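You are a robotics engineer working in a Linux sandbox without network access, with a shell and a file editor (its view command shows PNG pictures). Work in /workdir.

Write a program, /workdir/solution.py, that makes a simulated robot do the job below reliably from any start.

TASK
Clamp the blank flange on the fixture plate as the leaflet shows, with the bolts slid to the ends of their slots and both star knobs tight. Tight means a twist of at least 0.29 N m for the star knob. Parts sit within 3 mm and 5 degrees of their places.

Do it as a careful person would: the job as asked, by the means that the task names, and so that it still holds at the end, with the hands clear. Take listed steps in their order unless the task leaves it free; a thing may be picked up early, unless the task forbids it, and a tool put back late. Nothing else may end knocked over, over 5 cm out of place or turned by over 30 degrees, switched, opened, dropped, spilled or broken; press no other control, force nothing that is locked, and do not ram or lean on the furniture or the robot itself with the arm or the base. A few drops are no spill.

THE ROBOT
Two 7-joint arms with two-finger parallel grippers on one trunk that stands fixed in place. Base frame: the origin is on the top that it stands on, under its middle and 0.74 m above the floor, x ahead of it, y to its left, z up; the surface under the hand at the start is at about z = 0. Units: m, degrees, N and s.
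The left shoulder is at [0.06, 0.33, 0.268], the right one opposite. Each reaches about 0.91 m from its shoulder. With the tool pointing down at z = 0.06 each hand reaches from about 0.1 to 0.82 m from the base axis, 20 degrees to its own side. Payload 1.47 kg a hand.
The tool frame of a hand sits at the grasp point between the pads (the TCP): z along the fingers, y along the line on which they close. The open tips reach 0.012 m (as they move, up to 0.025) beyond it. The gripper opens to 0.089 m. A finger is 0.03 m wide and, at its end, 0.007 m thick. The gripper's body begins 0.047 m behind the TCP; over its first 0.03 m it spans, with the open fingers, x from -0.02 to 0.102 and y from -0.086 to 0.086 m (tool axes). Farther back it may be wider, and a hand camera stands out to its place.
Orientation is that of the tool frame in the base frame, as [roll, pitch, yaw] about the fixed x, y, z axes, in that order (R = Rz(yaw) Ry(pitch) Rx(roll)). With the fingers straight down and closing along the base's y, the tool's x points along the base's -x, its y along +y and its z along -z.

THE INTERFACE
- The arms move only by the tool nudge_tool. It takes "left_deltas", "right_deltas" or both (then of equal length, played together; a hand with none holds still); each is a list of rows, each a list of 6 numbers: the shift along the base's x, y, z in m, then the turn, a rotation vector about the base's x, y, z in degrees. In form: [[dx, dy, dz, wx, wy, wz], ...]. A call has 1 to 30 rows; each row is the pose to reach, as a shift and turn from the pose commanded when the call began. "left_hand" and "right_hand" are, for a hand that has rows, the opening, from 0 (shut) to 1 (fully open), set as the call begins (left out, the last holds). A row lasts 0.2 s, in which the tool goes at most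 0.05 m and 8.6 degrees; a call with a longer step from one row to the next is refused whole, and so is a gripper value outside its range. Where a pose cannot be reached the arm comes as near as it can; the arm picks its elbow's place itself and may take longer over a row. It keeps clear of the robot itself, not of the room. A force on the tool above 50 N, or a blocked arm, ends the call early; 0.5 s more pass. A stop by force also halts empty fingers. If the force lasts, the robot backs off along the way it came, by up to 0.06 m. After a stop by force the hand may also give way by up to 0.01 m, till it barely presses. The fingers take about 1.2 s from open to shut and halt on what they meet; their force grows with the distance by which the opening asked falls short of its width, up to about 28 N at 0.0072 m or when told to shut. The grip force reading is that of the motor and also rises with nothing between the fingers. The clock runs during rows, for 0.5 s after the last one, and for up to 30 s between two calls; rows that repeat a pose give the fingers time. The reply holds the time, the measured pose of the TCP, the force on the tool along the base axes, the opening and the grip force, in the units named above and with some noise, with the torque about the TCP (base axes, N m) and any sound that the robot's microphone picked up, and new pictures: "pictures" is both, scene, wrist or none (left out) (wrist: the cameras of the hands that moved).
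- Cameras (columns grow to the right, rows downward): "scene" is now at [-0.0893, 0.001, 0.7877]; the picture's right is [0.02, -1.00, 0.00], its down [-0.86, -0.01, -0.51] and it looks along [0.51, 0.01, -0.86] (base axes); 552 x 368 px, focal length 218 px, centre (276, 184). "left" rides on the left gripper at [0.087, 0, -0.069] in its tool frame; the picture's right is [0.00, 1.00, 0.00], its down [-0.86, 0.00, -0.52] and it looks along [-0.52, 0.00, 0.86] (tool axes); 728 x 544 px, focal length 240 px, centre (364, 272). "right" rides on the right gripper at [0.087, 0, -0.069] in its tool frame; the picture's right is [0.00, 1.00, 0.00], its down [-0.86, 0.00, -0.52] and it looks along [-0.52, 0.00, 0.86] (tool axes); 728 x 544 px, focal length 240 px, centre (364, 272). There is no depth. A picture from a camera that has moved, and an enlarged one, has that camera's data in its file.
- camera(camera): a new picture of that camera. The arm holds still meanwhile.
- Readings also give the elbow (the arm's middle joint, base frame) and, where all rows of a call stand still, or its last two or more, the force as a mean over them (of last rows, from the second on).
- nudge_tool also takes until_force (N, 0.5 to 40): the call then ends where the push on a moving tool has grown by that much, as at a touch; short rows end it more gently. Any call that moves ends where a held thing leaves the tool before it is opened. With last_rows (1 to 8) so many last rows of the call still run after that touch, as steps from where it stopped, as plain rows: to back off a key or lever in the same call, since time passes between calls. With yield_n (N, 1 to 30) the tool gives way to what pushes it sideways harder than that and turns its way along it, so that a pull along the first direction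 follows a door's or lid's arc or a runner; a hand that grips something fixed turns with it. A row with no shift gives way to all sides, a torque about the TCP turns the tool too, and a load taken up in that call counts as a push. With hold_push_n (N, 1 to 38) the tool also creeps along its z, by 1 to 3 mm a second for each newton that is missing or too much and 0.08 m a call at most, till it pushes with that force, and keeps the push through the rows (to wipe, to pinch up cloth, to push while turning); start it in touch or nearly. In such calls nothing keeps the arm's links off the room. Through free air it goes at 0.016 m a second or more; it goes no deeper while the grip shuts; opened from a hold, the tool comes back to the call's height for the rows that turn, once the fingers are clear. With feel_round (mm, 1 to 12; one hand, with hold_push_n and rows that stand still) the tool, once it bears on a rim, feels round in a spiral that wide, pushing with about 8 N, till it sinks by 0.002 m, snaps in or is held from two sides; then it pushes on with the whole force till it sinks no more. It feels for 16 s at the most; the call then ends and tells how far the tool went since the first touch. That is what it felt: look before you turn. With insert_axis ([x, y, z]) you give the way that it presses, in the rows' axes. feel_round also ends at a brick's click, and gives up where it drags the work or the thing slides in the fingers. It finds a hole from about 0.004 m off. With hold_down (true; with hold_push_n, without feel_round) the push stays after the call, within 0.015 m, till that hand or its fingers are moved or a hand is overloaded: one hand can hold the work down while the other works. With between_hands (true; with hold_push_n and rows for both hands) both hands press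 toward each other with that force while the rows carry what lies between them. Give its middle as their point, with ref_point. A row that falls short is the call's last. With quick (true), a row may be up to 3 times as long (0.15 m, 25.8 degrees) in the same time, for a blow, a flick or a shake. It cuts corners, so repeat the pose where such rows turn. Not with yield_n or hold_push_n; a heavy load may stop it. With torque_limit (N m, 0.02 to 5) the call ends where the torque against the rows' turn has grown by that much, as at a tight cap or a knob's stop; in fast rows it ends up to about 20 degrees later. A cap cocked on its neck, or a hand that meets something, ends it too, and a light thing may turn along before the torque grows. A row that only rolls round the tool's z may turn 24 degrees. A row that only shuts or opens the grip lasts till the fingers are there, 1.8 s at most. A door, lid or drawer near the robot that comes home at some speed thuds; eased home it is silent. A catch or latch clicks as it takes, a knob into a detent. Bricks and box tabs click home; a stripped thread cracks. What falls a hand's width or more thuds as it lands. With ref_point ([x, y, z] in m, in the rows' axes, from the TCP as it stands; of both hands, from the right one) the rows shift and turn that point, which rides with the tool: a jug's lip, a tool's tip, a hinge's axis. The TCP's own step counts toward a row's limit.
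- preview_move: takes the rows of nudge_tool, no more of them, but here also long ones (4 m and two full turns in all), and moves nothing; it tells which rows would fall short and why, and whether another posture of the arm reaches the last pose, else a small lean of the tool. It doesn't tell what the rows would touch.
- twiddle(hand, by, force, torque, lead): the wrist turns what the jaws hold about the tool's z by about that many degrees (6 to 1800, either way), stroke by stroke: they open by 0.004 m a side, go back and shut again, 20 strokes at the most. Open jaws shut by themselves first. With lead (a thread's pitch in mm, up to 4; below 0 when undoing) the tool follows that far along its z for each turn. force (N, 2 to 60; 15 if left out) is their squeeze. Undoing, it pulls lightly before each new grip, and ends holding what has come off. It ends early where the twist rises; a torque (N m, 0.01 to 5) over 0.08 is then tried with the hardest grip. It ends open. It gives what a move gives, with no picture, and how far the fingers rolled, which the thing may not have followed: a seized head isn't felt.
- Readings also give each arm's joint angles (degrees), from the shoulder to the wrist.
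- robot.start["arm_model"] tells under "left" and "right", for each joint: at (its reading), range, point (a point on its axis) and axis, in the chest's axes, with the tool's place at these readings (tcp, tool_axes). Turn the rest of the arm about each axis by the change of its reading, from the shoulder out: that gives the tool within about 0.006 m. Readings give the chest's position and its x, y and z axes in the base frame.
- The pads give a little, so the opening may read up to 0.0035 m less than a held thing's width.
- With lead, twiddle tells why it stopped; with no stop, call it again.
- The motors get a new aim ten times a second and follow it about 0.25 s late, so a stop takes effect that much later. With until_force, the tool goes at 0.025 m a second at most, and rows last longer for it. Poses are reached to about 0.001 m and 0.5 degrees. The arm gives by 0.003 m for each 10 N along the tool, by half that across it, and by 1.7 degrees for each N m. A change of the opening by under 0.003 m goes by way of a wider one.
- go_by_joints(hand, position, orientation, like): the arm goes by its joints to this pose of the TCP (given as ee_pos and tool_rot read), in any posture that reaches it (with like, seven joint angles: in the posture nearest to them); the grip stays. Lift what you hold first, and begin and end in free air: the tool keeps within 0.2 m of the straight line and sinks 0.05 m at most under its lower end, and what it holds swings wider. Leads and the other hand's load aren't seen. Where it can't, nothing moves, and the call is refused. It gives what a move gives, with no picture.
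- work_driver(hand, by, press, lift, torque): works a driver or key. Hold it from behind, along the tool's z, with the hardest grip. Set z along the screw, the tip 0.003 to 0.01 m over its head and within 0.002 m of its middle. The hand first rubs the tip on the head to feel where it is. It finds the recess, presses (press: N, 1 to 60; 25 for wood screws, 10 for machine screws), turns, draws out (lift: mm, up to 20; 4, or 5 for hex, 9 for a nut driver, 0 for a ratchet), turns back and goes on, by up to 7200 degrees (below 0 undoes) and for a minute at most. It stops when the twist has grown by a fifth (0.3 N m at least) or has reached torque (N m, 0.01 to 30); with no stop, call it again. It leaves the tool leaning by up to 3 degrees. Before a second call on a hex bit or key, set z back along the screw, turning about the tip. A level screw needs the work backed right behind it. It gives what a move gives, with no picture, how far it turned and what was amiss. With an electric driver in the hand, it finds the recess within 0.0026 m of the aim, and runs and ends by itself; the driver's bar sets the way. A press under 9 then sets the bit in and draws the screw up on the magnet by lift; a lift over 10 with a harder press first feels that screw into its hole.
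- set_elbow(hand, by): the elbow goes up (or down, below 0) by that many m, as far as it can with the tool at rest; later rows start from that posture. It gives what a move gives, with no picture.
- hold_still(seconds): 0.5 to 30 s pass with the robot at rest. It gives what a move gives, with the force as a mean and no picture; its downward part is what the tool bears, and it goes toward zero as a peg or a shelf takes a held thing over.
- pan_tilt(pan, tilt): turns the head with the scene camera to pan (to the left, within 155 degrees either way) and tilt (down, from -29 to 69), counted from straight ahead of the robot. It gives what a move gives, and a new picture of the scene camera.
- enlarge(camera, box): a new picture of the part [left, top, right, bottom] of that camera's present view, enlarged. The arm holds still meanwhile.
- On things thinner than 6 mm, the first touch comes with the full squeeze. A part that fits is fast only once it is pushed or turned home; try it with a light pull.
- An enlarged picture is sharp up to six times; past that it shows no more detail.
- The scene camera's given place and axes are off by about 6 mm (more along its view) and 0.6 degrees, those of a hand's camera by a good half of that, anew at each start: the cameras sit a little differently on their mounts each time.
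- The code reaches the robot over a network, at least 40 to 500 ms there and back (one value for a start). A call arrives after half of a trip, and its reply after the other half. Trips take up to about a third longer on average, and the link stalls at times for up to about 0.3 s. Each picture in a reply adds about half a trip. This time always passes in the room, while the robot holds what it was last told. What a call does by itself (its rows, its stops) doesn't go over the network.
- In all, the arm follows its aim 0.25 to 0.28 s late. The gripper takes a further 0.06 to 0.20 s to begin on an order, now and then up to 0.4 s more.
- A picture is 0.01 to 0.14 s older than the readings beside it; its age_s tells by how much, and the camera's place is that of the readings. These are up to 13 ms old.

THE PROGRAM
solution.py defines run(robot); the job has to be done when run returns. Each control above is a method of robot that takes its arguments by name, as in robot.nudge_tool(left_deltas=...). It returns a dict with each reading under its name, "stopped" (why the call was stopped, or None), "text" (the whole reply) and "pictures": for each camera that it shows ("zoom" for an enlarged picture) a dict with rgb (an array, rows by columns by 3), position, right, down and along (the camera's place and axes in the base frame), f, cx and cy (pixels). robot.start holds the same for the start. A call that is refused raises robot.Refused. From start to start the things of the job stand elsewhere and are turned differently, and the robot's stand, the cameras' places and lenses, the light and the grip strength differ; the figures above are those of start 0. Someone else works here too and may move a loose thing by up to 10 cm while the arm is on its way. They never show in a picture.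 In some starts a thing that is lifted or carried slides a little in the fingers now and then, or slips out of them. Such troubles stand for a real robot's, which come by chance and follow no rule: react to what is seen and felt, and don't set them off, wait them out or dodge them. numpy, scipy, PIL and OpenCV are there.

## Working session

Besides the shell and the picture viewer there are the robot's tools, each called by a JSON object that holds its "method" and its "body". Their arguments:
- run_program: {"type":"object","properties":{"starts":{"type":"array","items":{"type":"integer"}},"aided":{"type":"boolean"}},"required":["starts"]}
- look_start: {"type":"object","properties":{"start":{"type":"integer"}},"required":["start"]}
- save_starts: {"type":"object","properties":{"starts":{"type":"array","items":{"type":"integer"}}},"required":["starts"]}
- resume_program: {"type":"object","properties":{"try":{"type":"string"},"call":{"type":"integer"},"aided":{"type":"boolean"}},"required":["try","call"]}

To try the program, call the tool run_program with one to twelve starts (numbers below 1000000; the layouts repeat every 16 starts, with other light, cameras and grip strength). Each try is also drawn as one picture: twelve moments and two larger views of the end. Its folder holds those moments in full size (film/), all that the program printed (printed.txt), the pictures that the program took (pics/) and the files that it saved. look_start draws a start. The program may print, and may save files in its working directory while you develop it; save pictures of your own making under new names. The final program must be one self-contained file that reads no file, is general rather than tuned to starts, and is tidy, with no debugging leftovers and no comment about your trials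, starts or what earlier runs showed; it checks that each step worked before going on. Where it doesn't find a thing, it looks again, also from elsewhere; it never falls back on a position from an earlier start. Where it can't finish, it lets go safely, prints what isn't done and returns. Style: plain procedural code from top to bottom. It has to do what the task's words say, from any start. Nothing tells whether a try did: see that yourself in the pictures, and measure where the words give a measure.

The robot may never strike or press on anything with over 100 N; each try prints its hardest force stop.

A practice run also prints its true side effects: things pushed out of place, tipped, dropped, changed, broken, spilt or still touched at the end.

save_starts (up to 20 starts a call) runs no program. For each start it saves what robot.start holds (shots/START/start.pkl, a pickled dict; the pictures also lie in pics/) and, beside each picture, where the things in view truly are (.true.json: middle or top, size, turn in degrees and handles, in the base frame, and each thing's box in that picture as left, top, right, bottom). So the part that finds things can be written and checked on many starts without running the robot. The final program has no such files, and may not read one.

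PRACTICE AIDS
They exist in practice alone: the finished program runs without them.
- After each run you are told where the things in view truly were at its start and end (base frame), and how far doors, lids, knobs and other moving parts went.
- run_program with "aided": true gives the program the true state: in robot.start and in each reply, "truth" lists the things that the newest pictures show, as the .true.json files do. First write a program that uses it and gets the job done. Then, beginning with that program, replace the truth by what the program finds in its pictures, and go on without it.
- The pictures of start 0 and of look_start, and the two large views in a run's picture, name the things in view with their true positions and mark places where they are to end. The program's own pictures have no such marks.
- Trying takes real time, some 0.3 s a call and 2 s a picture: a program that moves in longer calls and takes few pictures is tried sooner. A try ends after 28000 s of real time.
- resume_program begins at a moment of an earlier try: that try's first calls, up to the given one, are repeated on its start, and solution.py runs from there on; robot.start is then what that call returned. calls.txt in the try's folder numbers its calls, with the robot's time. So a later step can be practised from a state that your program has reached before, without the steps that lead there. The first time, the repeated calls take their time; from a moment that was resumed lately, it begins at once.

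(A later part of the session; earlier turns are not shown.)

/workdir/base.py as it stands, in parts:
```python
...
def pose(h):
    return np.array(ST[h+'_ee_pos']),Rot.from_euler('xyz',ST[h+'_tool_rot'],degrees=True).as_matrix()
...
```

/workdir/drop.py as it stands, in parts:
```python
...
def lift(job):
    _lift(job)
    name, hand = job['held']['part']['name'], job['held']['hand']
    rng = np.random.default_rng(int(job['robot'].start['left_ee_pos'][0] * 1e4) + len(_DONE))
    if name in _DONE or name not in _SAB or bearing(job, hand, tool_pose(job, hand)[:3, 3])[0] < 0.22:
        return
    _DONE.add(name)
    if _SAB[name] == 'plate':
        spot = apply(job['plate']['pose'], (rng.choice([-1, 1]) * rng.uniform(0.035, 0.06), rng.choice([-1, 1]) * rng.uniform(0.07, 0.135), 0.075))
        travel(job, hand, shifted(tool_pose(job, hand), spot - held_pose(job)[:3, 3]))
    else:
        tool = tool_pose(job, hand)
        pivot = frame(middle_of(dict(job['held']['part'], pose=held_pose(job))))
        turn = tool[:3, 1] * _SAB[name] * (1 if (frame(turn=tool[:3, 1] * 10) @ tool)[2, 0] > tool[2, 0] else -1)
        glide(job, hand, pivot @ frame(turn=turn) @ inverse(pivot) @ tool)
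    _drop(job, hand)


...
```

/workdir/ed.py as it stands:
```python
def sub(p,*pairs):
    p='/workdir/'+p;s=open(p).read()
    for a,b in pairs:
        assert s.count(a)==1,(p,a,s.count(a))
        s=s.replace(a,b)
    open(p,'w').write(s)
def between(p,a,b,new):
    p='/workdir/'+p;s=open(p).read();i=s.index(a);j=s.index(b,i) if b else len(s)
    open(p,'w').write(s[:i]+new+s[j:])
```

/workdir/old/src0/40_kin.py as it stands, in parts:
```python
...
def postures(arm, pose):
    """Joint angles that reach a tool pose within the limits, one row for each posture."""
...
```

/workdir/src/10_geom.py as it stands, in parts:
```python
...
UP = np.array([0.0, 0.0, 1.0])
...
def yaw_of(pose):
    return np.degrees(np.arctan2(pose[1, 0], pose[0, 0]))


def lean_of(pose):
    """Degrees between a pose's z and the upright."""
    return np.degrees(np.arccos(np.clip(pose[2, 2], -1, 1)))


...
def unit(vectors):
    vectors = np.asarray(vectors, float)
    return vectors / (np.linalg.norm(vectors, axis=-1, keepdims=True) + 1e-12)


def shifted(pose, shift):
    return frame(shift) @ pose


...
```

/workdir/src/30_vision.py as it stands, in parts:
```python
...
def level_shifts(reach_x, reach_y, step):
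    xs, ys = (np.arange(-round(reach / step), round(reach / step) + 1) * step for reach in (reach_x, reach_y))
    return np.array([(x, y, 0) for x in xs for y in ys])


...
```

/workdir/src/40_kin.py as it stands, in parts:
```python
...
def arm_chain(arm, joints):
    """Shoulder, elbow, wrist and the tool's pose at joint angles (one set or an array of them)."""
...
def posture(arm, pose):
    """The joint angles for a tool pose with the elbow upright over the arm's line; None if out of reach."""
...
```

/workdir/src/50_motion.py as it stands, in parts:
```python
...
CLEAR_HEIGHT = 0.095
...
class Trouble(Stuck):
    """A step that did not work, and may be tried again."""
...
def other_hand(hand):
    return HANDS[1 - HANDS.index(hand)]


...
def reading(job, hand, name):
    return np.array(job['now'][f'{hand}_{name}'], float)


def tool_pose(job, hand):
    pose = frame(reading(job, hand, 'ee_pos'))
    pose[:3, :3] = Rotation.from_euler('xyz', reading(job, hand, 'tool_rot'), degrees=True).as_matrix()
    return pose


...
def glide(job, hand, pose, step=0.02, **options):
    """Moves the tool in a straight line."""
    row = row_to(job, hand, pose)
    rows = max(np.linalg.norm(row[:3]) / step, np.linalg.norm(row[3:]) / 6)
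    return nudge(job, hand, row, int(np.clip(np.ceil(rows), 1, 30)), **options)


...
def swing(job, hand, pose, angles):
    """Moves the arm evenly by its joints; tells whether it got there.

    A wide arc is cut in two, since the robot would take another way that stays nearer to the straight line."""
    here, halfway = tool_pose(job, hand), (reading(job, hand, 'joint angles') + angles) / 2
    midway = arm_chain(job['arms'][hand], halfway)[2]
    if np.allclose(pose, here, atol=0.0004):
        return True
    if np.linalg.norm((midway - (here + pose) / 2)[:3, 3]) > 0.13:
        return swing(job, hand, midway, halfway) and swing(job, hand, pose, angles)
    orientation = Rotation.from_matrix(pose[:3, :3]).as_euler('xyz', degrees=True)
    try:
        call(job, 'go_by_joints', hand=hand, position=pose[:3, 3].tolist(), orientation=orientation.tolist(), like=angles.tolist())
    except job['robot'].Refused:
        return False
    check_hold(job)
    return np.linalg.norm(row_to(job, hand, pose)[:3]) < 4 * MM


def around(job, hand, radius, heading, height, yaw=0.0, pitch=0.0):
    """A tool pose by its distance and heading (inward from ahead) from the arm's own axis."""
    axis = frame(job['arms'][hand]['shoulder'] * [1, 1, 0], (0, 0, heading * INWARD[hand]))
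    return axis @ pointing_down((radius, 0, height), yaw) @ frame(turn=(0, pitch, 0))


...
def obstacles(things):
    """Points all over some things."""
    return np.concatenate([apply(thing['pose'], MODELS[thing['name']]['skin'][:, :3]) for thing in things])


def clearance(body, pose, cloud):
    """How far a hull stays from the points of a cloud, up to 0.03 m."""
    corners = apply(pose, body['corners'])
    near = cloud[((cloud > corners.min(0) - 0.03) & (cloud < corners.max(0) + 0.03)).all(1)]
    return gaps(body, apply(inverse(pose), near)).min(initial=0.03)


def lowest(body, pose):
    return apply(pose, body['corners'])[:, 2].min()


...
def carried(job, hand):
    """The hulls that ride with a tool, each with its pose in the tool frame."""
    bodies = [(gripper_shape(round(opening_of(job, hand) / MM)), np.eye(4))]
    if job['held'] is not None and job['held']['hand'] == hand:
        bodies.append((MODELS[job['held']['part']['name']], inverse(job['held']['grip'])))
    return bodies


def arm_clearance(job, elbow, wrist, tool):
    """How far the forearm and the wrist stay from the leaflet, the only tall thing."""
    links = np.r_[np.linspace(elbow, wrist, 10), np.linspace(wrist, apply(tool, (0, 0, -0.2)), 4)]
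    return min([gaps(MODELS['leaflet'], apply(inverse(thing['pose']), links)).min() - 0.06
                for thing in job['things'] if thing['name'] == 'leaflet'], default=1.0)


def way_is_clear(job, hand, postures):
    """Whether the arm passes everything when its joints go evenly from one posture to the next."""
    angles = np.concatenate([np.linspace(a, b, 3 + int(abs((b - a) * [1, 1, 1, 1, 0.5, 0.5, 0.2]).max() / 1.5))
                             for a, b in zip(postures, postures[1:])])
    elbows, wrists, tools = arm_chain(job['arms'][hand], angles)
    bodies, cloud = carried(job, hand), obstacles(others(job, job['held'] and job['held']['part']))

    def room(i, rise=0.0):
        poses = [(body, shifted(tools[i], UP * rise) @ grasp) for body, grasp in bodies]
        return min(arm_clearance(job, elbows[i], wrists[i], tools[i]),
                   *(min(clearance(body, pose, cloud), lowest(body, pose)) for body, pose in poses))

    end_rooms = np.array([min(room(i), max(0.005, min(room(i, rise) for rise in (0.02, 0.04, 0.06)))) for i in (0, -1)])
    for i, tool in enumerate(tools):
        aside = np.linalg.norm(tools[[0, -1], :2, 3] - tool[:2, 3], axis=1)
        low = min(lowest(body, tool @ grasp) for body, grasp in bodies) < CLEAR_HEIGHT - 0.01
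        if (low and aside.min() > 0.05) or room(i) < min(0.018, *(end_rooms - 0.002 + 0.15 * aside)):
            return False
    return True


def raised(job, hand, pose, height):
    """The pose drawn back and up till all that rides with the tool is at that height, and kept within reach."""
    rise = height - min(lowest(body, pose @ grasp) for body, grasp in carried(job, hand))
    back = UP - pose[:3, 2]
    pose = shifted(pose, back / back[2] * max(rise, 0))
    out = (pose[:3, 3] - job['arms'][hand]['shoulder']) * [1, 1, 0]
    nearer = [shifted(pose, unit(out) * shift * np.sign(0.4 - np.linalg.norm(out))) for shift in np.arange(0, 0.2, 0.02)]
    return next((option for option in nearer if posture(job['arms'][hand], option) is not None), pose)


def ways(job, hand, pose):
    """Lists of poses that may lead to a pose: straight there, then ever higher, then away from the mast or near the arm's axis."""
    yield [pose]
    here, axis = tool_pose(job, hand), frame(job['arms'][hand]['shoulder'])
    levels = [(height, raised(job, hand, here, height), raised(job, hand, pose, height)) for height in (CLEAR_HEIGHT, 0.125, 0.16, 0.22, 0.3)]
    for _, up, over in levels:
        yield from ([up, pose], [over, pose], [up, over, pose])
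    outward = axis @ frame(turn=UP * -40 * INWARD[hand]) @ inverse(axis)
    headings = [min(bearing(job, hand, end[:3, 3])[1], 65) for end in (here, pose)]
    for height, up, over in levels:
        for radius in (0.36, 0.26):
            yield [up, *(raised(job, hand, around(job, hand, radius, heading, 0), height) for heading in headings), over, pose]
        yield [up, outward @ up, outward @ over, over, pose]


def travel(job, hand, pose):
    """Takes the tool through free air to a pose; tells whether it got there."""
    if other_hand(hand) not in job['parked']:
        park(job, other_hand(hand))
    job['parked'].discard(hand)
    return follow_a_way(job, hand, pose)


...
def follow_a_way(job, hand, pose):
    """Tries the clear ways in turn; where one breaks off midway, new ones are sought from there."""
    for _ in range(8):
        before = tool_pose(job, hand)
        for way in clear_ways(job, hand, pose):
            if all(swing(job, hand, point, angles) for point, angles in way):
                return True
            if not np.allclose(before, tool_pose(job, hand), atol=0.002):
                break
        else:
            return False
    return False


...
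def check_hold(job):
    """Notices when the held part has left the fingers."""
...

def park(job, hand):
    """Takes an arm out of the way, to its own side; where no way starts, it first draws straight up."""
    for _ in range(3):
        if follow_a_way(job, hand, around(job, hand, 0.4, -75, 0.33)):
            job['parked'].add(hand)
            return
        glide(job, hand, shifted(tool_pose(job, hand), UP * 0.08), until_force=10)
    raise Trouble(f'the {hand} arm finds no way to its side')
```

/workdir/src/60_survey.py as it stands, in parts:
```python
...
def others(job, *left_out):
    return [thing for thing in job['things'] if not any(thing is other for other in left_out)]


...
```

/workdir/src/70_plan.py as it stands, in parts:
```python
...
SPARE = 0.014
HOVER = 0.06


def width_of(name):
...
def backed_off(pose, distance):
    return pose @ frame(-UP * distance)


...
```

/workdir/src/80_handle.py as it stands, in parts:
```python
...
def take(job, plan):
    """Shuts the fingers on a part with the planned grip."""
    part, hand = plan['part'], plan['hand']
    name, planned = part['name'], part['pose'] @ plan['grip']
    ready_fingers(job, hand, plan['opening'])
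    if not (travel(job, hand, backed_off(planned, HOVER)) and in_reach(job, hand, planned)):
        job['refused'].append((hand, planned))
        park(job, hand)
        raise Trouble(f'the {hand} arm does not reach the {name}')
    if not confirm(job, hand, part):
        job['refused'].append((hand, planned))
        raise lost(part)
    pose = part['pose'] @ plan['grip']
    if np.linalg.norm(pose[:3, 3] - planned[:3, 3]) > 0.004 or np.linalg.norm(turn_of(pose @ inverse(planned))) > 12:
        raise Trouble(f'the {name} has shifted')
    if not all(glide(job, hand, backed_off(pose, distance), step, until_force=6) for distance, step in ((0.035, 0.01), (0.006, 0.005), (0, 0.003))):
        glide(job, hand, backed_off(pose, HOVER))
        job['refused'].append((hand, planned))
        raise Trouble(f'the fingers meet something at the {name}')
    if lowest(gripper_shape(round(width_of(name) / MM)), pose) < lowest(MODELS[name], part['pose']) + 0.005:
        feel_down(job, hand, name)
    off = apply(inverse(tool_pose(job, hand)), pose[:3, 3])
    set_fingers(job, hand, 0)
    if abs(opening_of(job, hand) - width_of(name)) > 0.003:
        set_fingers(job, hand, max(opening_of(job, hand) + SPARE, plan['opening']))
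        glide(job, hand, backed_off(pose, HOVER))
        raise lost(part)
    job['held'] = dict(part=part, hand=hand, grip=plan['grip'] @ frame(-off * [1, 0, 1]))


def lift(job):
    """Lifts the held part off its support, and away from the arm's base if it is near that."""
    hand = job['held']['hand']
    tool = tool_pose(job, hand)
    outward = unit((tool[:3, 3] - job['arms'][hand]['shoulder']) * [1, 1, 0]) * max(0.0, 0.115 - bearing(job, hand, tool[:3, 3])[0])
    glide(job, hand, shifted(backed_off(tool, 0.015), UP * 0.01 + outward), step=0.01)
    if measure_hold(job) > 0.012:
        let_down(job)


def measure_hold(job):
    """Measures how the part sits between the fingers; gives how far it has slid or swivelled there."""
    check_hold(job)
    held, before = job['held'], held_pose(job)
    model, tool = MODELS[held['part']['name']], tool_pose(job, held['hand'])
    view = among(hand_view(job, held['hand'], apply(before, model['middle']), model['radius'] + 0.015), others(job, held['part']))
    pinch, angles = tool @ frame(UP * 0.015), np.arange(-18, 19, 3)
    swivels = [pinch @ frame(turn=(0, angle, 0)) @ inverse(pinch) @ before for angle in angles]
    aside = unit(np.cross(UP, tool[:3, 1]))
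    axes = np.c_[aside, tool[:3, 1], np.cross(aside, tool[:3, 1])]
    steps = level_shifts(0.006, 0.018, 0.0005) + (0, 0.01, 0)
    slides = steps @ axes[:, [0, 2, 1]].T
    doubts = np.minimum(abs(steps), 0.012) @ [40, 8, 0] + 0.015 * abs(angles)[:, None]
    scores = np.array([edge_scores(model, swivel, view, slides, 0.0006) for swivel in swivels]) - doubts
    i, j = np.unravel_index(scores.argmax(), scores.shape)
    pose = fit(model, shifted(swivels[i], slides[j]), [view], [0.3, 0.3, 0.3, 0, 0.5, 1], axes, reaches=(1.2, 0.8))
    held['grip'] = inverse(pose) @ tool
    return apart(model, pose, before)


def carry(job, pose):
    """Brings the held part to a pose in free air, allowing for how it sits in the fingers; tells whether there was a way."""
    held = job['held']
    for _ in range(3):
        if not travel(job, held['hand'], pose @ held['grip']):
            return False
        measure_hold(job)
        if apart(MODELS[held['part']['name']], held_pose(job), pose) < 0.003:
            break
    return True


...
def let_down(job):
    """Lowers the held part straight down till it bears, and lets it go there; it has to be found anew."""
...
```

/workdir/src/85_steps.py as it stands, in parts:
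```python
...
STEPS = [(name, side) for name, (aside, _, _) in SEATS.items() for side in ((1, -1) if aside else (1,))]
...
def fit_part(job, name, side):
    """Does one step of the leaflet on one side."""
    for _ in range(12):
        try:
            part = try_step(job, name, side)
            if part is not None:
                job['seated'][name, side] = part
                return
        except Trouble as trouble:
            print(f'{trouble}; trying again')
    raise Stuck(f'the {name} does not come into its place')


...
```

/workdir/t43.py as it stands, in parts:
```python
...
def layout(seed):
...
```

```bash
cd /workdir && pkill -f t43.py; cat > t44.py <<'E'
exec(open('t43.py').read().split("if __name__")[0])
job=layout(int(sys.argv[1]))
print([(t['name'],t['pose'][:2,3].round(3),round(yaw_of(t['pose']))) for t in job['things'] if t['name'] in('leaflet','plate','bolt')])
_carry=carry
def carry(job,pose):
    r=_carry(job,pose)
    if not r:
        h=job['held']['hand'];goal=pose@job['held']['grip'];a=posture(job['arms'][h],goal)
        print('no way',h,tool_pose(job,h)[:3,3],reading(job,h,'joint angles').round(),'->',goal[:3,3],None if a is None else a.round(),'pitch',round(180-lean_of(goal)))
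        for way in ways(job,h,goal):
            ps=[posture(job['arms'][h],p) for p in way]
            if any(p is None for p in ps): print('  unreachable',[p is not None for p in ps]);continue
            ps=[reading(job,h,'joint angles')]+ps
            print('  ',[way_is_clear(job,h,ps[i:i+2]) for i in range(len(ps)-1)],[p[:3,3].round(2) for p in way])
        e,w,t=arm_chain(job['arms'][h],a);print('arm clearance',arm_clearance(job,e,w,t),[clearance(b,goal@g,obstacles(others(job,job['held']['part']))) for b,g in carried(job,h)])
        raise SystemExit
    return r
for name,side in STEPS: fit_part(job,name,side)
E
(OMP_NUM_THREADS=1 timeout 500 python3 t44.py 2 > a.txt 2>&1 &) ; OMP_NUM_THREADS=1 timeout 500 python3 t44.py 101 > b.txt 2>&1; sleep 10; cat a.txt b.txt | cut -c1-260
```

```text
[('plate', array([ 0.34, -0.23]), 0), ('leaflet', array([ 0.592, -0.172]), 5), ('bolt', array([ 0.223, -0.275]), 14), ('bolt', array([ 0.414, -0.565]), -37)]
no way right [ 0.2319 -0.2756  0.0985] [ 12. -31.   0. 166.   5.  64.  10.] -> [ 0.2734 -0.3136  0.1164] [ 20. -35.   0. 167. -19.  61. -44.] pitch 20
   [False] [array([ 0.27, -0.31,  0.12])]
   [False, True] [array([ 0.24, -0.28,  0.17]), array([ 0.27, -0.31,  0.12])]
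   [False, True] [array([ 0.28, -0.3 ,  0.17]), array([ 0.27, -0.31,  0.12])]
   [False, True, True] [array([ 0.24, -0.28,  0.17]), array([ 0.28, -0.3 ,  0.17]), array([ 0.27, -0.31,  0.12])]
   [False, True] [array([ 0.25, -0.28,  0.2 ]), array([ 0.27, -0.31,  0.12])]
   [False, True] [array([ 0.28, -0.3 ,  0.2 ]), array([ 0.27, -0.31,  0.12])]
   [False, True, True] [array([ 0.25, -0.28,  0.2 ]), array([ 0.28, -0.3 ,  0.2 ]), array([ 0.27, -0.31,  0.12])]
   [False, True] [array([ 0.26, -0.28,  0.23]), array([ 0.27, -0.31,  0.12])]
   [False, True] [array([ 0.28, -0.29,  0.23]), array([ 0.27, -0.31,  0.12])]
   [False, True, True] [array([ 0.26, -0.28,  0.23]), array([ 0.28, -0.29,  0.23]), array([ 0.27, -0.31,  0.12])]
   [False, True] [array([ 0.27, -0.28,  0.29]), array([ 0.27, -0.31,  0.12])]
   [False, True] [array([ 0.28, -0.28,  0.29]), array([ 0.27, -0.31,  0.12])]
   [False, True, True] [array([ 0.27, -0.28,  0.29]), array([ 0.28, -0.28,  0.29]), array([ 0.27, -0.31,  0.12])]
   [False, True] [array([ 0.28, -0.28,  0.37]), array([ 0.27, -0.31,  0.12])]
   [False, True] [array([ 0.29, -0.27,  0.37]), array([ 0.27, -0.31,  0.12])]
   [False, True, True] [array([ 0.28, -0.28,  0.37]), array([ 0.29, -0.27,  0.37]), array([ 0.27, -0.31,  0.12])]
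   [False, True, True, True, True] [array([ 0.24, -0.28,  0.17]), array([ 0.4 , -0.22,  0.17]), array([ 0.42, -0.3 ,  0.17]), array([ 0.28, -0.3 ,  0.17]), array([ 0.27, -0.31,  0.12])]
   [False, True, True, True, True] [array([ 0.24, -0.28,  0.17]), array([ 0.31, -0.25,  0.17]), array([ 0.32, -0.31,  0.17]), array([ 0.28, -0.3 ,  0.17]), array([ 0.27, -0.31,  0.12])]
   [False, True, True, True, True] [array([ 0.24, -0.28,  0.17]), array([ 0.24, -0.41,  0.17]), array([ 0.24, -0.45,  0.17]), array([ 0.28, -0.3 ,  0.17]), array([ 0.27, -0.31,  0.12])]
   [False, True, True, True, True] [array([ 0.25, -0.28,  0.2 ]), array([ 0.4 , -0.22,  0.2 ]), array([ 0.42, -0.3 ,  0.2 ]), array([ 0.28, -0.3 ,  0.2 ]), array([ 0.27, -0.31,  0.12])]
   [False, True, True, True, True] [array([ 0.25, -0.28,  0.2 ]), array([ 0.31, -0.25,  0.2 ]), array([ 0.32, -0.31,  0.2 ]), array([ 0.28, -0.3 ,  0.2 ]), array([ 0.27, -0.31,  0.12])]
   [False, True, True, True, True] [array([ 0.25, -0.28,  0.2 ]), array([ 0.24, -0.41,  0.2 ]), array([ 0.25, -0.45,  0.2 ]), array([ 0.28, -0.3 ,  0.2 ]), array([ 0.27, -0.31,  0.12])]
   [False, True, True, True, True] [array([ 0.26, -0.28,  0.23]), array([ 0.4 , -0.22,  0.24]), array([ 0.42, -0.3 ,  0.24]), array([ 0.28, -0.29,  0.23]), array([ 0.27, -0.31,  0.12])]
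   [False, True, True, True, True] [array([ 0.26, -0.28,  0.23]), array([ 0.31, -0.25,  0.24]), array([ 0.32, -0.31,  0.24]), array([ 0.28, -0.29,  0.23]), array([ 0.27, -0.31,  0.12])]
   [False, True, True, True, True] [array([ 0.26, -0.28,  0.23]), array([ 0.24, -0.41,  0.23]), array([ 0.25, -0.44,  0.23]), array([ 0.28, -0.29,  0.23]), array([ 0.27, -0.31,  0.12])]
   [False, True, True, True, True] [array([ 0.27, -0.28,  0.29]), array([ 0.4 , -0.22,  0.3 ]), array([ 0.42, -0.3 ,  0.3 ]), array([ 0.28, -0.28,  0.29]), array([ 0.27, -0.31,  0.12])]
   [False, True, True, True, True] [array([ 0.27, -0.28,  0.29]), array([ 0.31, -0.25,  0.3 ]), array([ 0.32, -0.31,  0.3 ]), array([ 0.28, -0.28,  0.29]), array([ 0.27, -0.31,  0.12])]
   [False, True, True, True, True] [array([ 0.27, -0.28,  0.29]), array([ 0.25, -0.42,  0.29]), array([ 0.26, -0.44,  0.29]), array([ 0.28, -0.28,  0.29]), array([ 0.27, -0.31,  0.12])]
   [False, True, True, True, True] [array([ 0.28, -0.28,  0.37]), array([ 0.4 , -0.22,  0.38]), array([ 0.42, -0.3 ,  0.38]), array([ 0.29, -0.27,  0.37]), array([ 0.27, -0.31,  0.12])]
   [False, True, True, True, True] [array([ 0.28, -0.28,  0.37]), array([ 0.31, -0.25,  0.38]), array([ 0.32, -0.31,  0.38]), array([ 0.29, -0.27,  0.37]), array([ 0.27, -0.31,  0.12])]
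   [False, True, True, True, True] [array([ 0.28, -0.28,  0.37]), array([ 0.26, -0.43,  0.37]), array([ 0.27, -0.43,  0.37]), array([ 0.29, -0.27,  0.37]), array([ 0.27, -0.31,  0.12])]
arm clearance 0.2652135216522588 [np.float64(0.03), np.float64(0.007999999999999959)]
[('plate', array([ 0.34, -0.23]), 0), ('leaflet', array([ 0.604, -0.332]), -6), ('bolt', array([ 0.185, -0.149]), -11), ('bolt', array([ 0.281, -0.504]), -156)]
no way right [ 0.1865 -0.1453  0.0997] [ 57. -30.   0. 166.  -2.  54.  -6.] -> [ 0.2728 -0.3148  0.1169] [ 12. -43.   0. 171. -11.  57. -57.] pitch 10
   [False] [array([ 0.27, -0.31,  0.12])]
   [False, False] [array([ 0.19, -0.14,  0.17]), array([ 0.27, -0.31,  0.12])]
   [False, True] [array([ 0.27, -0.31,  0.17]), array([ 0.27, -0.31,  0.12])]
   [False, True, True] [array([ 0.19, -0.14,  0.17]), array([ 0.27, -0.31,  0.17]), array([ 0.27, -0.31,  0.12])]
   [False, False] [array([ 0.19, -0.14,  0.2 ]), array([ 0.27, -0.31,  0.12])]
   [False, True] [array([ 0.27, -0.31,  0.2 ]), array([ 0.27, -0.31,  0.12])]
   [False, True, True] [array([ 0.19, -0.14,  0.2 ]), array([ 0.27, -0.31,  0.2 ]), array([ 0.27, -0.31,  0.12])]
   [False, False] [array([ 0.19, -0.13,  0.23]), array([ 0.27, -0.31,  0.12])]
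   [False, True] [array([ 0.28, -0.3 ,  0.23]), array([ 0.27, -0.31,  0.12])]
   [False, True, True] [array([ 0.19, -0.13,  0.23]), array([ 0.28, -0.3 ,  0.23]), array([ 0.27, -0.31,  0.12])]
   [False, False] [array([ 0.19, -0.13,  0.29]), array([ 0.27, -0.31,  0.12])]
   [False, True] [array([ 0.28, -0.3 ,  0.29]), array([ 0.27, -0.31,  0.12])]
   [False, True, True] [array([ 0.19, -0.13,  0.29]), array([ 0.28, -0.3 ,  0.29]), array([ 0.27, -0.31,  0.12])]
   [False, True] [array([ 0.2 , -0.12,  0.37]), array([ 0.27, -0.31,  0.12])]
   [False, True] [array([ 0.28, -0.29,  0.37]), array([ 0.27, -0.31,  0.12])]
   [False, True, True] [array([ 0.2 , -0.12,  0.37]), array([ 0.28, -0.29,  0.37]), array([ 0.27, -0.31,  0.12])]
   [False, True, False, True, True] [array([ 0.19, -0.14,  0.17]), array([ 0.26, -0.03,  0.17]), array([ 0.42, -0.3 ,  0.17]), array([ 0.27, -0.31,  0.17]), array([ 0.27, -0.31,  0.12])]
   [False, True, True, True, True] [array([ 0.19, -0.14,  0.17]), array([ 0.21, -0.12,  0.17]), array([ 0.32, -0.31,  0.17]), array([ 0.27, -0.31,  0.17]), array([ 0.27, -0.31,  0.12])]
   [False, True, True, True, True] [array([ 0.19, -0.14,  0.17]), array([ 0.28, -0.27,  0.17]), array([ 0.24, -0.45,  0.17]), array([ 0.27, -0.31,  0.17]), array([ 0.27, -0.31,  0.12])]
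   [False, True, True, True, True] [array([ 0.19, -0.14,  0.2 ]), array([ 0.26, -0.03,  0.2 ]), array([ 0.42, -0.3 ,  0.2 ]), array([ 0.27, -0.31,  0.2 ]), array([ 0.27, -0.31,  0.12])]
   [False, True, True, True, True] [array([ 0.19, -0.14,  0.2 ]), array([ 0.21, -0.12,  0.2 ]), array([ 0.32, -0.31,  0.2 ]), array([ 0.27, -0.31,  0.2 ]), array([ 0.27, -0.31,  0.12])]
   [False, True, True, True, True] [array([ 0.19, -0.14,  0.2 ]), array([ 0.28, -0.27,  0.2 ]), array([ 0.24, -0.45,  0.2 ]), array([ 0.27, -0.31,  0.2 ]), array([ 0.27, -0.31,  0.12])]
   [False, True, True, True, True] [array([ 0.19, -0.13,  0.23]), array([ 0.26, -0.03,  0.24]), array([ 0.42, -0.3 ,  0.24]), array([ 0.28, -0.3 ,  0.23]), array([ 0.27, -0.31,  0.12])]
   [False, True, True, True, True] [array([ 0.19, -0.13,  0.23]), array([ 0.21, -0.12,  0.24]), array([ 0.32, -0.31,  0.24]), array([ 0.28, -0.3 ,  0.23]), array([ 0.27, -0.31,  0.12])]
   [False, True, True, True, True] [array([ 0.19, -0.13,  0.23]), array([ 0.29, -0.26,  0.23]), array([ 0.24, -0.45,  0.23]), array([ 0.28, -0.3 ,  0.23]), array([ 0.27, -0.31,  0.12])]
   [False, True, True, True, True] [array([ 0.19, -0.13,  0.29]), array([ 0.26, -0.03,  0.3 ]), array([ 0.42, -0.3 ,  0.3 ]), array([ 0.28, -0.3 ,  0.29]), array([ 0.27, -0.31,  0.12])]
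   [False, True, True, True, True] [array([ 0.19, -0.13,  0.29]), array([ 0.21, -0.12,  0.3 ]), array([ 0.32, -0.31,  0.3 ]), array([ 0.28, -0.3 ,  0.29]), array([ 0.27, -0.31,  0.12])]
   [False, True, True, True, True] [array([ 0.19, -0.13,  0.29]), array([ 0.29, -0.26,  0.29]), array([ 0.25, -0.45,  0.29]), array([ 0.28, -0.3 ,  0.29]), array([ 0.27, -0.31,  0.12])]
   [False, True, True, True, True] [array([ 0.2 , -0.12,  0.37]), array([ 0.26, -0.03,  0.38]), array([ 0.42, -0.3 ,  0.38]), array([ 0.28, -0.29,  0.37]), array([ 0.27, -0.31,  0.12])]
   [False, True, True, True, True] [array([ 0.2 , -0.12,  0.37]), array([ 0.21, -0.12,  0.38]), array([ 0.32, -0.31,  0.38]), array([ 0.28, -0.29,  0.37]), array([ 0.27, -0.31,  0.12])]
   [False, True, True, True, True] [array([ 0.2 , -0.12,  0.37]), array([ 0.3 , -0.26,  0.37]), array([ 0.25, -0.44,  0.37]), array([ 0.28, -0.29,  0.37]), array([ 0.27, -0.31,  0.12])]
arm clearance 0.28640189337023897 [np.float64(0.03), np.float64(0.007999999999999993)]
```

```bash
cd /workdir && cat > e.py <<'E'
from ed import *
sub('src/50_motion.py',
('''def arm_clearance(''','''def underside(job, hand, pose):
    """The height of the lowest thing that rides with a tool at a pose."""
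    return min(lowest(body, pose @ grasp) for body, grasp in carried(job, hand))


def surroundings(job):
    """Points all over everything but the held part."""
    return obstacles(others(job, job['held'] and job['held']['part']))


def arm_clearance('''),
("""carried(job, hand), obstacles(others(job, job['held'] and job['held']['part']))""","carried(job, hand), surroundings(job)"),
("""        low = min(lowest(body, tool @ grasp) for body, grasp in bodies) < CLEAR_HEIGHT - 0.01
        if (low and aside.min() > 0.05) or""","""        if (underside(job, hand, tool) < CLEAR_HEIGHT - 0.01 and aside.min() > 0.05) or"""),
("""    rise = height - min(lowest(body, pose @ grasp) for body, grasp in carried(job, hand))
    back = UP - pose[:3, 2]
    pose = shifted(pose, back / back[2] * max(rise, 0))""","""    back = UP - pose[:3, 2]
    pose = shifted(pose, back / back[2] * max(height - underside(job, hand, pose), 0))"""),
('''def ways(''','''def draw_up(job, hand, rise, **options):
    """Raises the tool, backward and away from the arm's base; or aside from that, where it leaves more room."""
    tool, bodies, cloud = tool_pose(job, hand), carried(job, hand), np.r_[surroundings(job), job['keep_off']]
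    out = (tool[:3, 3] - job['arms'][hand]['shoulder']) * [1, 1, 0]
    usual = (UP - 0.6 * tool[:3, 2] * [1, 1, 0]) * rise + unit(out) * max(0.0, 0.115 - np.linalg.norm(out))

    def worth(shift):
        rooms = [min(0.01 * share, *(clearance(body, shifted(tool, shift * share) @ grasp, cloud) for body, grasp in bodies))
                 for share in (0.25, 0.5, 1)]
        return sum(rooms) - 0.1 * np.linalg.norm(shift - usual)

    glide(job, hand, shifted(tool, max(usual + level_shifts(0.024, 0.024, 0.008), key=worth)), step=0.01, **options)


def ways('''),
('''    """Tries the clear ways in turn; where one breaks off midway, new ones are sought from there."""
    for _ in range(8):''','''    """Tries the clear ways in turn; seeks new ones where one breaks off midway, and from higher up where none starts."""
    if posture(job['arms'][hand], pose) is None:
        return False
    for _ in range(10):'''),
('''        else:
            return False
    return False
''','''        else:
            if underside(job, hand, before) > 0.16:
                return False
            draw_up(job, hand, 0.04, until_force=10)
            check_hold(job)
    return False
'''))
between('src/50_motion.py','def park(',None,'''def park(job, hand):
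    """Takes an arm out of the way, to its own side."""
    if not follow_a_way(job, hand, around(job, hand, 0.4, -75, 0.33)):
        raise Trouble(f'the {hand} arm finds no way to its side')
    job['parked'].add(hand)
''')
between('src/80_handle.py','def lift(','def measure_hold(','''def lift(job):
    """Lifts the held part off its support, and sees whether it has come along."""
    draw_up(job, job['held']['hand'], 0.025)
    if measure_hold(job) > 0.012:
        let_down(job)


''')
E
python3 e.py; cat t30.py; grep -n "\[7[0-2]\]" runs/023_start274/debug.txt | cut -c1-200; sed -n '/^def way_is_clear/,/^def raised/p' src/50_motion.py
```

```text
from data import *
job,_=job_at('runs/023_start274',70)
print(job['now']['left_joint angles'],job['now']['left_ee_pos'],job['now']['left_tool_rot'],job['arms']['left']['limits'].T)
here=tool_pose(job,'left');job['held']=None
for h in (0.095,0.125,0.16,0.22,0.3): p=raised(job,'left',here,h);print(h,p[:3,3],posture(job['arms']['left'],p))
job['things']=[t for t in job['things'] if t['name'] in('mast','column')];job['parked']=set()
for name in ('bolt','post'):
  for r in (0.2,0.3,0.4,0.5,0.6):
    out=[]
    for yaw in range(0,360,45):
        pose=frame((0.06+r,0.33,0),UP*yaw)@resting_poses(name,True)[0]
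        part=dict(name=name,pose=pose);best=(np.inf,)
        cloud=obstacles(job['things']+[part])
        for c,g in grips(name,True):
            p=pose@g
            if abs(p[2,1])>0.15 or 180-lean_of(g)>62 or c>best[0]:continue
            k=c+pick_strain(job,'left',name,p,cloud)[0]
            if k<best[0]:best=(k,round(180-lean_of(g)))
        out.append(f'{yaw}:{best[0]:.1f}/{best[1:]}')
    print(name,r,' '.join(out))
11:[70] find_again raises Trouble the left arm finds no way to its side
12:[70] try_step raises Trouble the left arm finds no way to its side
13:[70] plan_step right cost 9.6 relay None open 0.026 at [ 0.1482 -0.1943  0.    ] pitch 20 yaw -75
14:[71] take raises Trouble the left arm finds no way to its side
15:[71] try_step raises Trouble the left arm finds no way to its side
16:[71] plan_step right cost 9.6 relay None open 0.026 at [ 0.1482 -0.1943  0.    ] pitch 20 yaw -75
17:[72] take raises Trouble the left arm finds no way to its side
18:[72] try_step raises Trouble the left arm finds no way to its side
19:[72] plan_step right cost 9.6 relay None open 0.026 at [ 0.1482 -0.1943  0.    ] pitch 20 yaw -75
def way_is_clear(job, hand, postures):
    """Whether the arm passes everything when its joints go evenly from one posture to the next."""
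    angles = np.concatenate([np.linspace(a, b, 3 + int(abs((b - a) * [1, 1, 1, 1, 0.5, 0.5, 0.2]).max() / 1.5))
                             for a, b in zip(postures, postures[1:])])
    elbows, wrists, tools = arm_chain(job['arms'][hand], angles)
    bodies, cloud = carried(job, hand), surroundings(job)

    def room(i, rise=0.0):
        poses = [(body, shifted(tools[i], UP * rise) @ grasp) for body, grasp in bodies]
        return min(arm_clearance(job, elbows[i], wrists[i], tools[i]),
                   *(min(clearance(body, pose, cloud), lowest(body, pose)) for body, pose in poses))

    end_rooms = np.array([min(room(i), max(0.005, min(room(i, rise) for rise in (0.02, 0.04, 0.06)))) for i in (0, -1)])
    for i, tool in enumerate(tools):
        aside = np.linalg.norm(tools[[0, -1], :2, 3] - tool[:2, 3], axis=1)
        if (underside(job, hand, tool) < CLEAR_HEIGHT - 0.01 and aside.min() > 0.05) or room(i) < min(0.018, *(end_rooms - 0.002 + 0.15 * aside)):
            return False
    return True


def raised(job, hand, pose, height):
```

```bash
cd /workdir && cat > e.py <<'E'
from ed import *
between('src/50_motion.py','def way_is_clear(','def raised(','''def room_for(job, hand, elbow, wrist, tool, cloud):
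    """How far an arm and what rides with its tool stay from the table and from all things."""
    return min(arm_clearance(job, elbow, wrist, tool), underside(job, hand, tool),
               *(clearance(body, tool @ grasp, cloud) for body, grasp in carried(job, hand)))


def way_is_clear(job, hand, postures):
    """Whether the arm passes everything when its joints go evenly from one posture to the next; near the ends it may be tight."""
    angles = np.concatenate([np.linspace(a, b, 3 + int(abs((b - a) * [1, 1, 1, 1, 0.5, 0.5, 0.2]).max() / 1.5))
                             for a, b in zip(postures, postures[1:])])
    (elbows, wrists, tools), cloud = arm_chain(job['arms'][hand], angles), surroundings(job)

    def room(i, rise=0.0):
        return room_for(job, hand, elbows[i], wrists[i], shifted(tools[i], UP * rise), cloud)

    end_rooms = np.array([min(room(i), max(0.005, min(room(i, rise) for rise in (0.02, 0.04, 0.06)))) for i in (0, -1)])
    for i, tool in enumerate(tools):
        aside = np.linalg.norm(tools[[0, -1], :2, 3] - tool[:2, 3], axis=1)
        too_low = underside(job, hand, tool) < CLEAR_HEIGHT - 0.01 and aside.min() > 0.05
        if too_low or room(i) < min(0.018, *(end_rooms - 0.002 + 0.15 * aside)):
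            return False
    return True


''')
sub('src/50_motion.py',
('''def travel(job, hand, pose):
    """Takes the tool through free air to a pose; tells whether it got there."""
    if other_hand(hand) not in job['parked']:
''','''def travel(job, hand, pose, margin=0.012):
    """Takes the tool through free air to a pose that has this much room; tells whether it got there."""
    angles = posture(job['arms'][hand], pose)
    if angles is None or room_for(job, hand, *arm_chain(job['arms'][hand], angles), surroundings(job)) < margin:
        return False
    if other_hand(hand) not in job['parked']:
'''),
('''    if posture(job['arms'][hand], pose) is None:
        return False
    for _ in range(10):''','''    for _ in range(12):'''),
("before) > 0.16:","before) > 0.26:"),
("draw_up(job, hand, 0.04, until","draw_up(job, hand, 0.05, until"))
sub('src/80_handle.py',("travel(job, hand, backed_off(planned, HOVER))","travel(job, hand, backed_off(planned, HOVER), TIGHT_SPOT)"),
("travel(job, held['hand'], pose @ held['grip'])","travel(job, held['hand'], pose @ held['grip'], TIGHT_SPOT)"))
sub('src/70_plan.py',("HOVER = 0.06\n","HOVER = 0.06\nTIGHT_SPOT = -0.003\n"))
E
python3 e.py; grep -n "travel(\|follow_a_way(" src/*.py | cut -c1-170; sed -i 's/travel(job, hand, shifted(tool_pose(job, hand), spot - held_pose(job)\[:3, 3\]))/travel(job, hand, shifted(tool_pose(job, hand), spot - held_pose(job)[:3, 3]), -0.003)/' drop.py
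(OMP_NUM_THREADS=1 timeout 560 python3 t43.py 2,3,4,5,6,7,8,9 > a.txt 2>&1 &) ; OMP_NUM_THREADS=1 timeout 560 python3 -m cProfile -o p.out t43.py 101,100 > b.txt 2>&1; python3 -c "
import pstats;pstats.Stats('p.out').sort_stats('cumtime').print_stats(28)" | cut -c1-150 | tail -36; cat a.txt b.txt | cut -c1-220
```

```text
src/50_motion.py:212:def travel(job, hand, pose, margin=0.012):
src/50_motion.py:220:    return follow_a_way(job, hand, pose)
src/50_motion.py:231:def follow_a_way(job, hand, pose):
src/50_motion.py:251:        follow_a_way(job, hand, raised(job, hand, tool_pose(job, hand), 0.115))
src/50_motion.py:271:    if not follow_a_way(job, hand, around(job, hand, 0.4, -75, 0.33)):
src/60_survey.py:73:            if travel(job, hand, around(job, hand, np.clip(radius, 0.24, 0.64), heading, 0.105, yaw + turn))]
src/60_survey.py:80:            if travel(job, hand, around(job, hand, radius, heading + turn, *rest))]
src/60_survey.py:91:        if len(views) < count and travel(job, hand, pose):
src/80_handle.py:36:    if not (travel(job, hand, backed_off(planned, HOVER), TIGHT_SPOT) and in_reach(job, hand, planned)):
src/80_handle.py:92:        if not travel(job, held['hand'], pose @ held['grip'], TIGHT_SPOT):
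         20133552 function calls (20002554 primitive calls) in 351.069 seconds

   Ordered by: cumulative time
   List reduced from 2424 to 28 due to restriction <28>

   ncalls  tottime  percall  cumtime  percall filename:lineno(function)
    415/1    0.019    0.000  351.071  351.071 {built-in method builtins.exec}
        1    0.060    0.060  351.071  351.071 t43.py:1(<module>)
       24    0.000    0.000  345.549   14.398 /workdir/src/85_steps.py:208(fit_part)
       27    0.001    0.000  345.548   12.798 /workdir/src/85_steps.py:185(try_step)
       27    0.001    0.000  298.187   11.044 t43.py:33(plan_step)
       27    0.001    0.000  298.186   11.044 /workdir/src/85_steps.py:60(plan_step)
       41    1.217    0.030  297.766    7.263 /workdir/src/70_plan.py:88(choose_grip)
167844/53508    0.849    0.000  282.282    0.005 {built-in method builtins.min}
    28968    1.102    0.000  260.012    0.009 /workdir/src/70_plan.py:59(pick_strain)
       31    0.000    0.000  237.832    7.672 /workdir/src/70_plan.py:108(cheapest)
       64    0.005    0.000  237.831    3.716 /workdir/src/85_steps.py:63(<genexpr>)
    73136   41.787    0.001  232.037    0.003 /workdir/src/50_motion.py:109(clearance)
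    14294    2.958    0.000  217.583    0.015 /workdir/src/70_plan.py:32(strain)
    19260    0.168    0.000  185.430    0.010 /workdir/src/70_plan.py:72(<genexpr>)
   103214   30.029    0.000  141.510    0.001 /workdir/src/20_model.py:46(gaps)
   103214  107.363    0.001  107.363    0.001 {method 'reduceat' of 'numpy.ufunc' objects}
        8    0.000    0.000   60.319    7.540 /workdir/src/85_steps.py:65(<genexpr>)
        4    0.000    0.000   60.319   15.080 /workdir/src/80_handle.py:188(plan_relay)
    43043   25.786    0.001   51.326    0.001 /workdir/src/40_kin.py:38(posture)
       27    0.001    0.000   47.142    1.746 /workdir/src/85_steps.py:145(bring)
   665761   38.474    0.000   38.474    0.000 {method 'reduce' of 'numpy.ufunc' objects}
     3089    0.102    0.000   32.950    0.011 /workdir/src/70_plan.py:75(place_strain)
   116216    0.680    0.000   30.365    0.000 {method 'all' of 'numpy.ndarray' objects}
       54    0.003    0.000   24.267    0.449 /workdir/src/50_motion.py:212(travel)
       66    0.002    0.000   24.248    0.367 /workdir/src/50_motion.py:231(follow_a_way)
      133    0.014    0.000   23.213    0.175 /workdir/src/50_motion.py:223(clear_ways)
       28    0.004    0.000   22.591    0.807 /workdir/src/50_motion.py:183(draw_up)


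2 [ 0.34 -0.23] 96 s ['washerR13', 'knobR9'] ok
3 [0.34 0.07] 113 s ['knobR12'] ok
4 [0.34 0.12] 116 s [] ok
101 [ 0.34 -0.23] 113 s ['knobR13'] ok
100 [0.34 0.07] 233 s ['plug9', 'washerR13', 'knobR10'] ok
```

```bash
cd /workdir && ls && wc -l src/*.py && cat build.sh && pgrep -af python
```

```text
__pycache__
a.txt
b.txt
base.py
build.sh
cal0.npy
cal0pic.npy
cal0tool.npy
cal16.pkl
core.py
data.py
dev.py
devrun.py
devtail.py
drop.py
e.py
ed.py
exp.py
exp1.py
fit2.py
fit3.py
fitplate.py
kin0.py
lay.py
mech.py
mont.py
old
over.py
p.out
pics
runs
shots
slides.py
solution.py
src
start0
stats.py
t.txt
t1.py
t10.py
t11.py
t12.py
t2.py
t20.py
t21.py
t22.py
t23.py
t24.py
t25.py
t26.py
t27.py
t28.py
t29.py
t3.py
t30.py
t31.py
t32.py
t33.py
t34.py
t35.py
t36.py
t37.py
t38.py
t39.py
t4.py
t40.py
t41.py
t42.py
t43.py
t44.py
t5.py
t6.py
t7.py
t8.py
t9.py
   63 src/10_geom.py
  186 src/20_model.py
  206 src/30_vision.py
  134 src/35_find.py
   56 src/40_kin.py
  273 src/50_motion.py
  175 src/60_survey.py
  114 src/70_plan.py
  225 src/80_handle.py
  230 src/85_steps.py
   22 src/90_run.py
 1684 total
#!/bin/sh
cd /workdir
if [ "$1" = final ]; then cat src/*.py > solution.py; else cat src/*.py devtail.py $1 > solution.py; fi
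python3 -m py_compile solution.py && wc -l solution.py
21744 timeout 560 python3 t43.py 2,3,4,5,6,7,8,9
```

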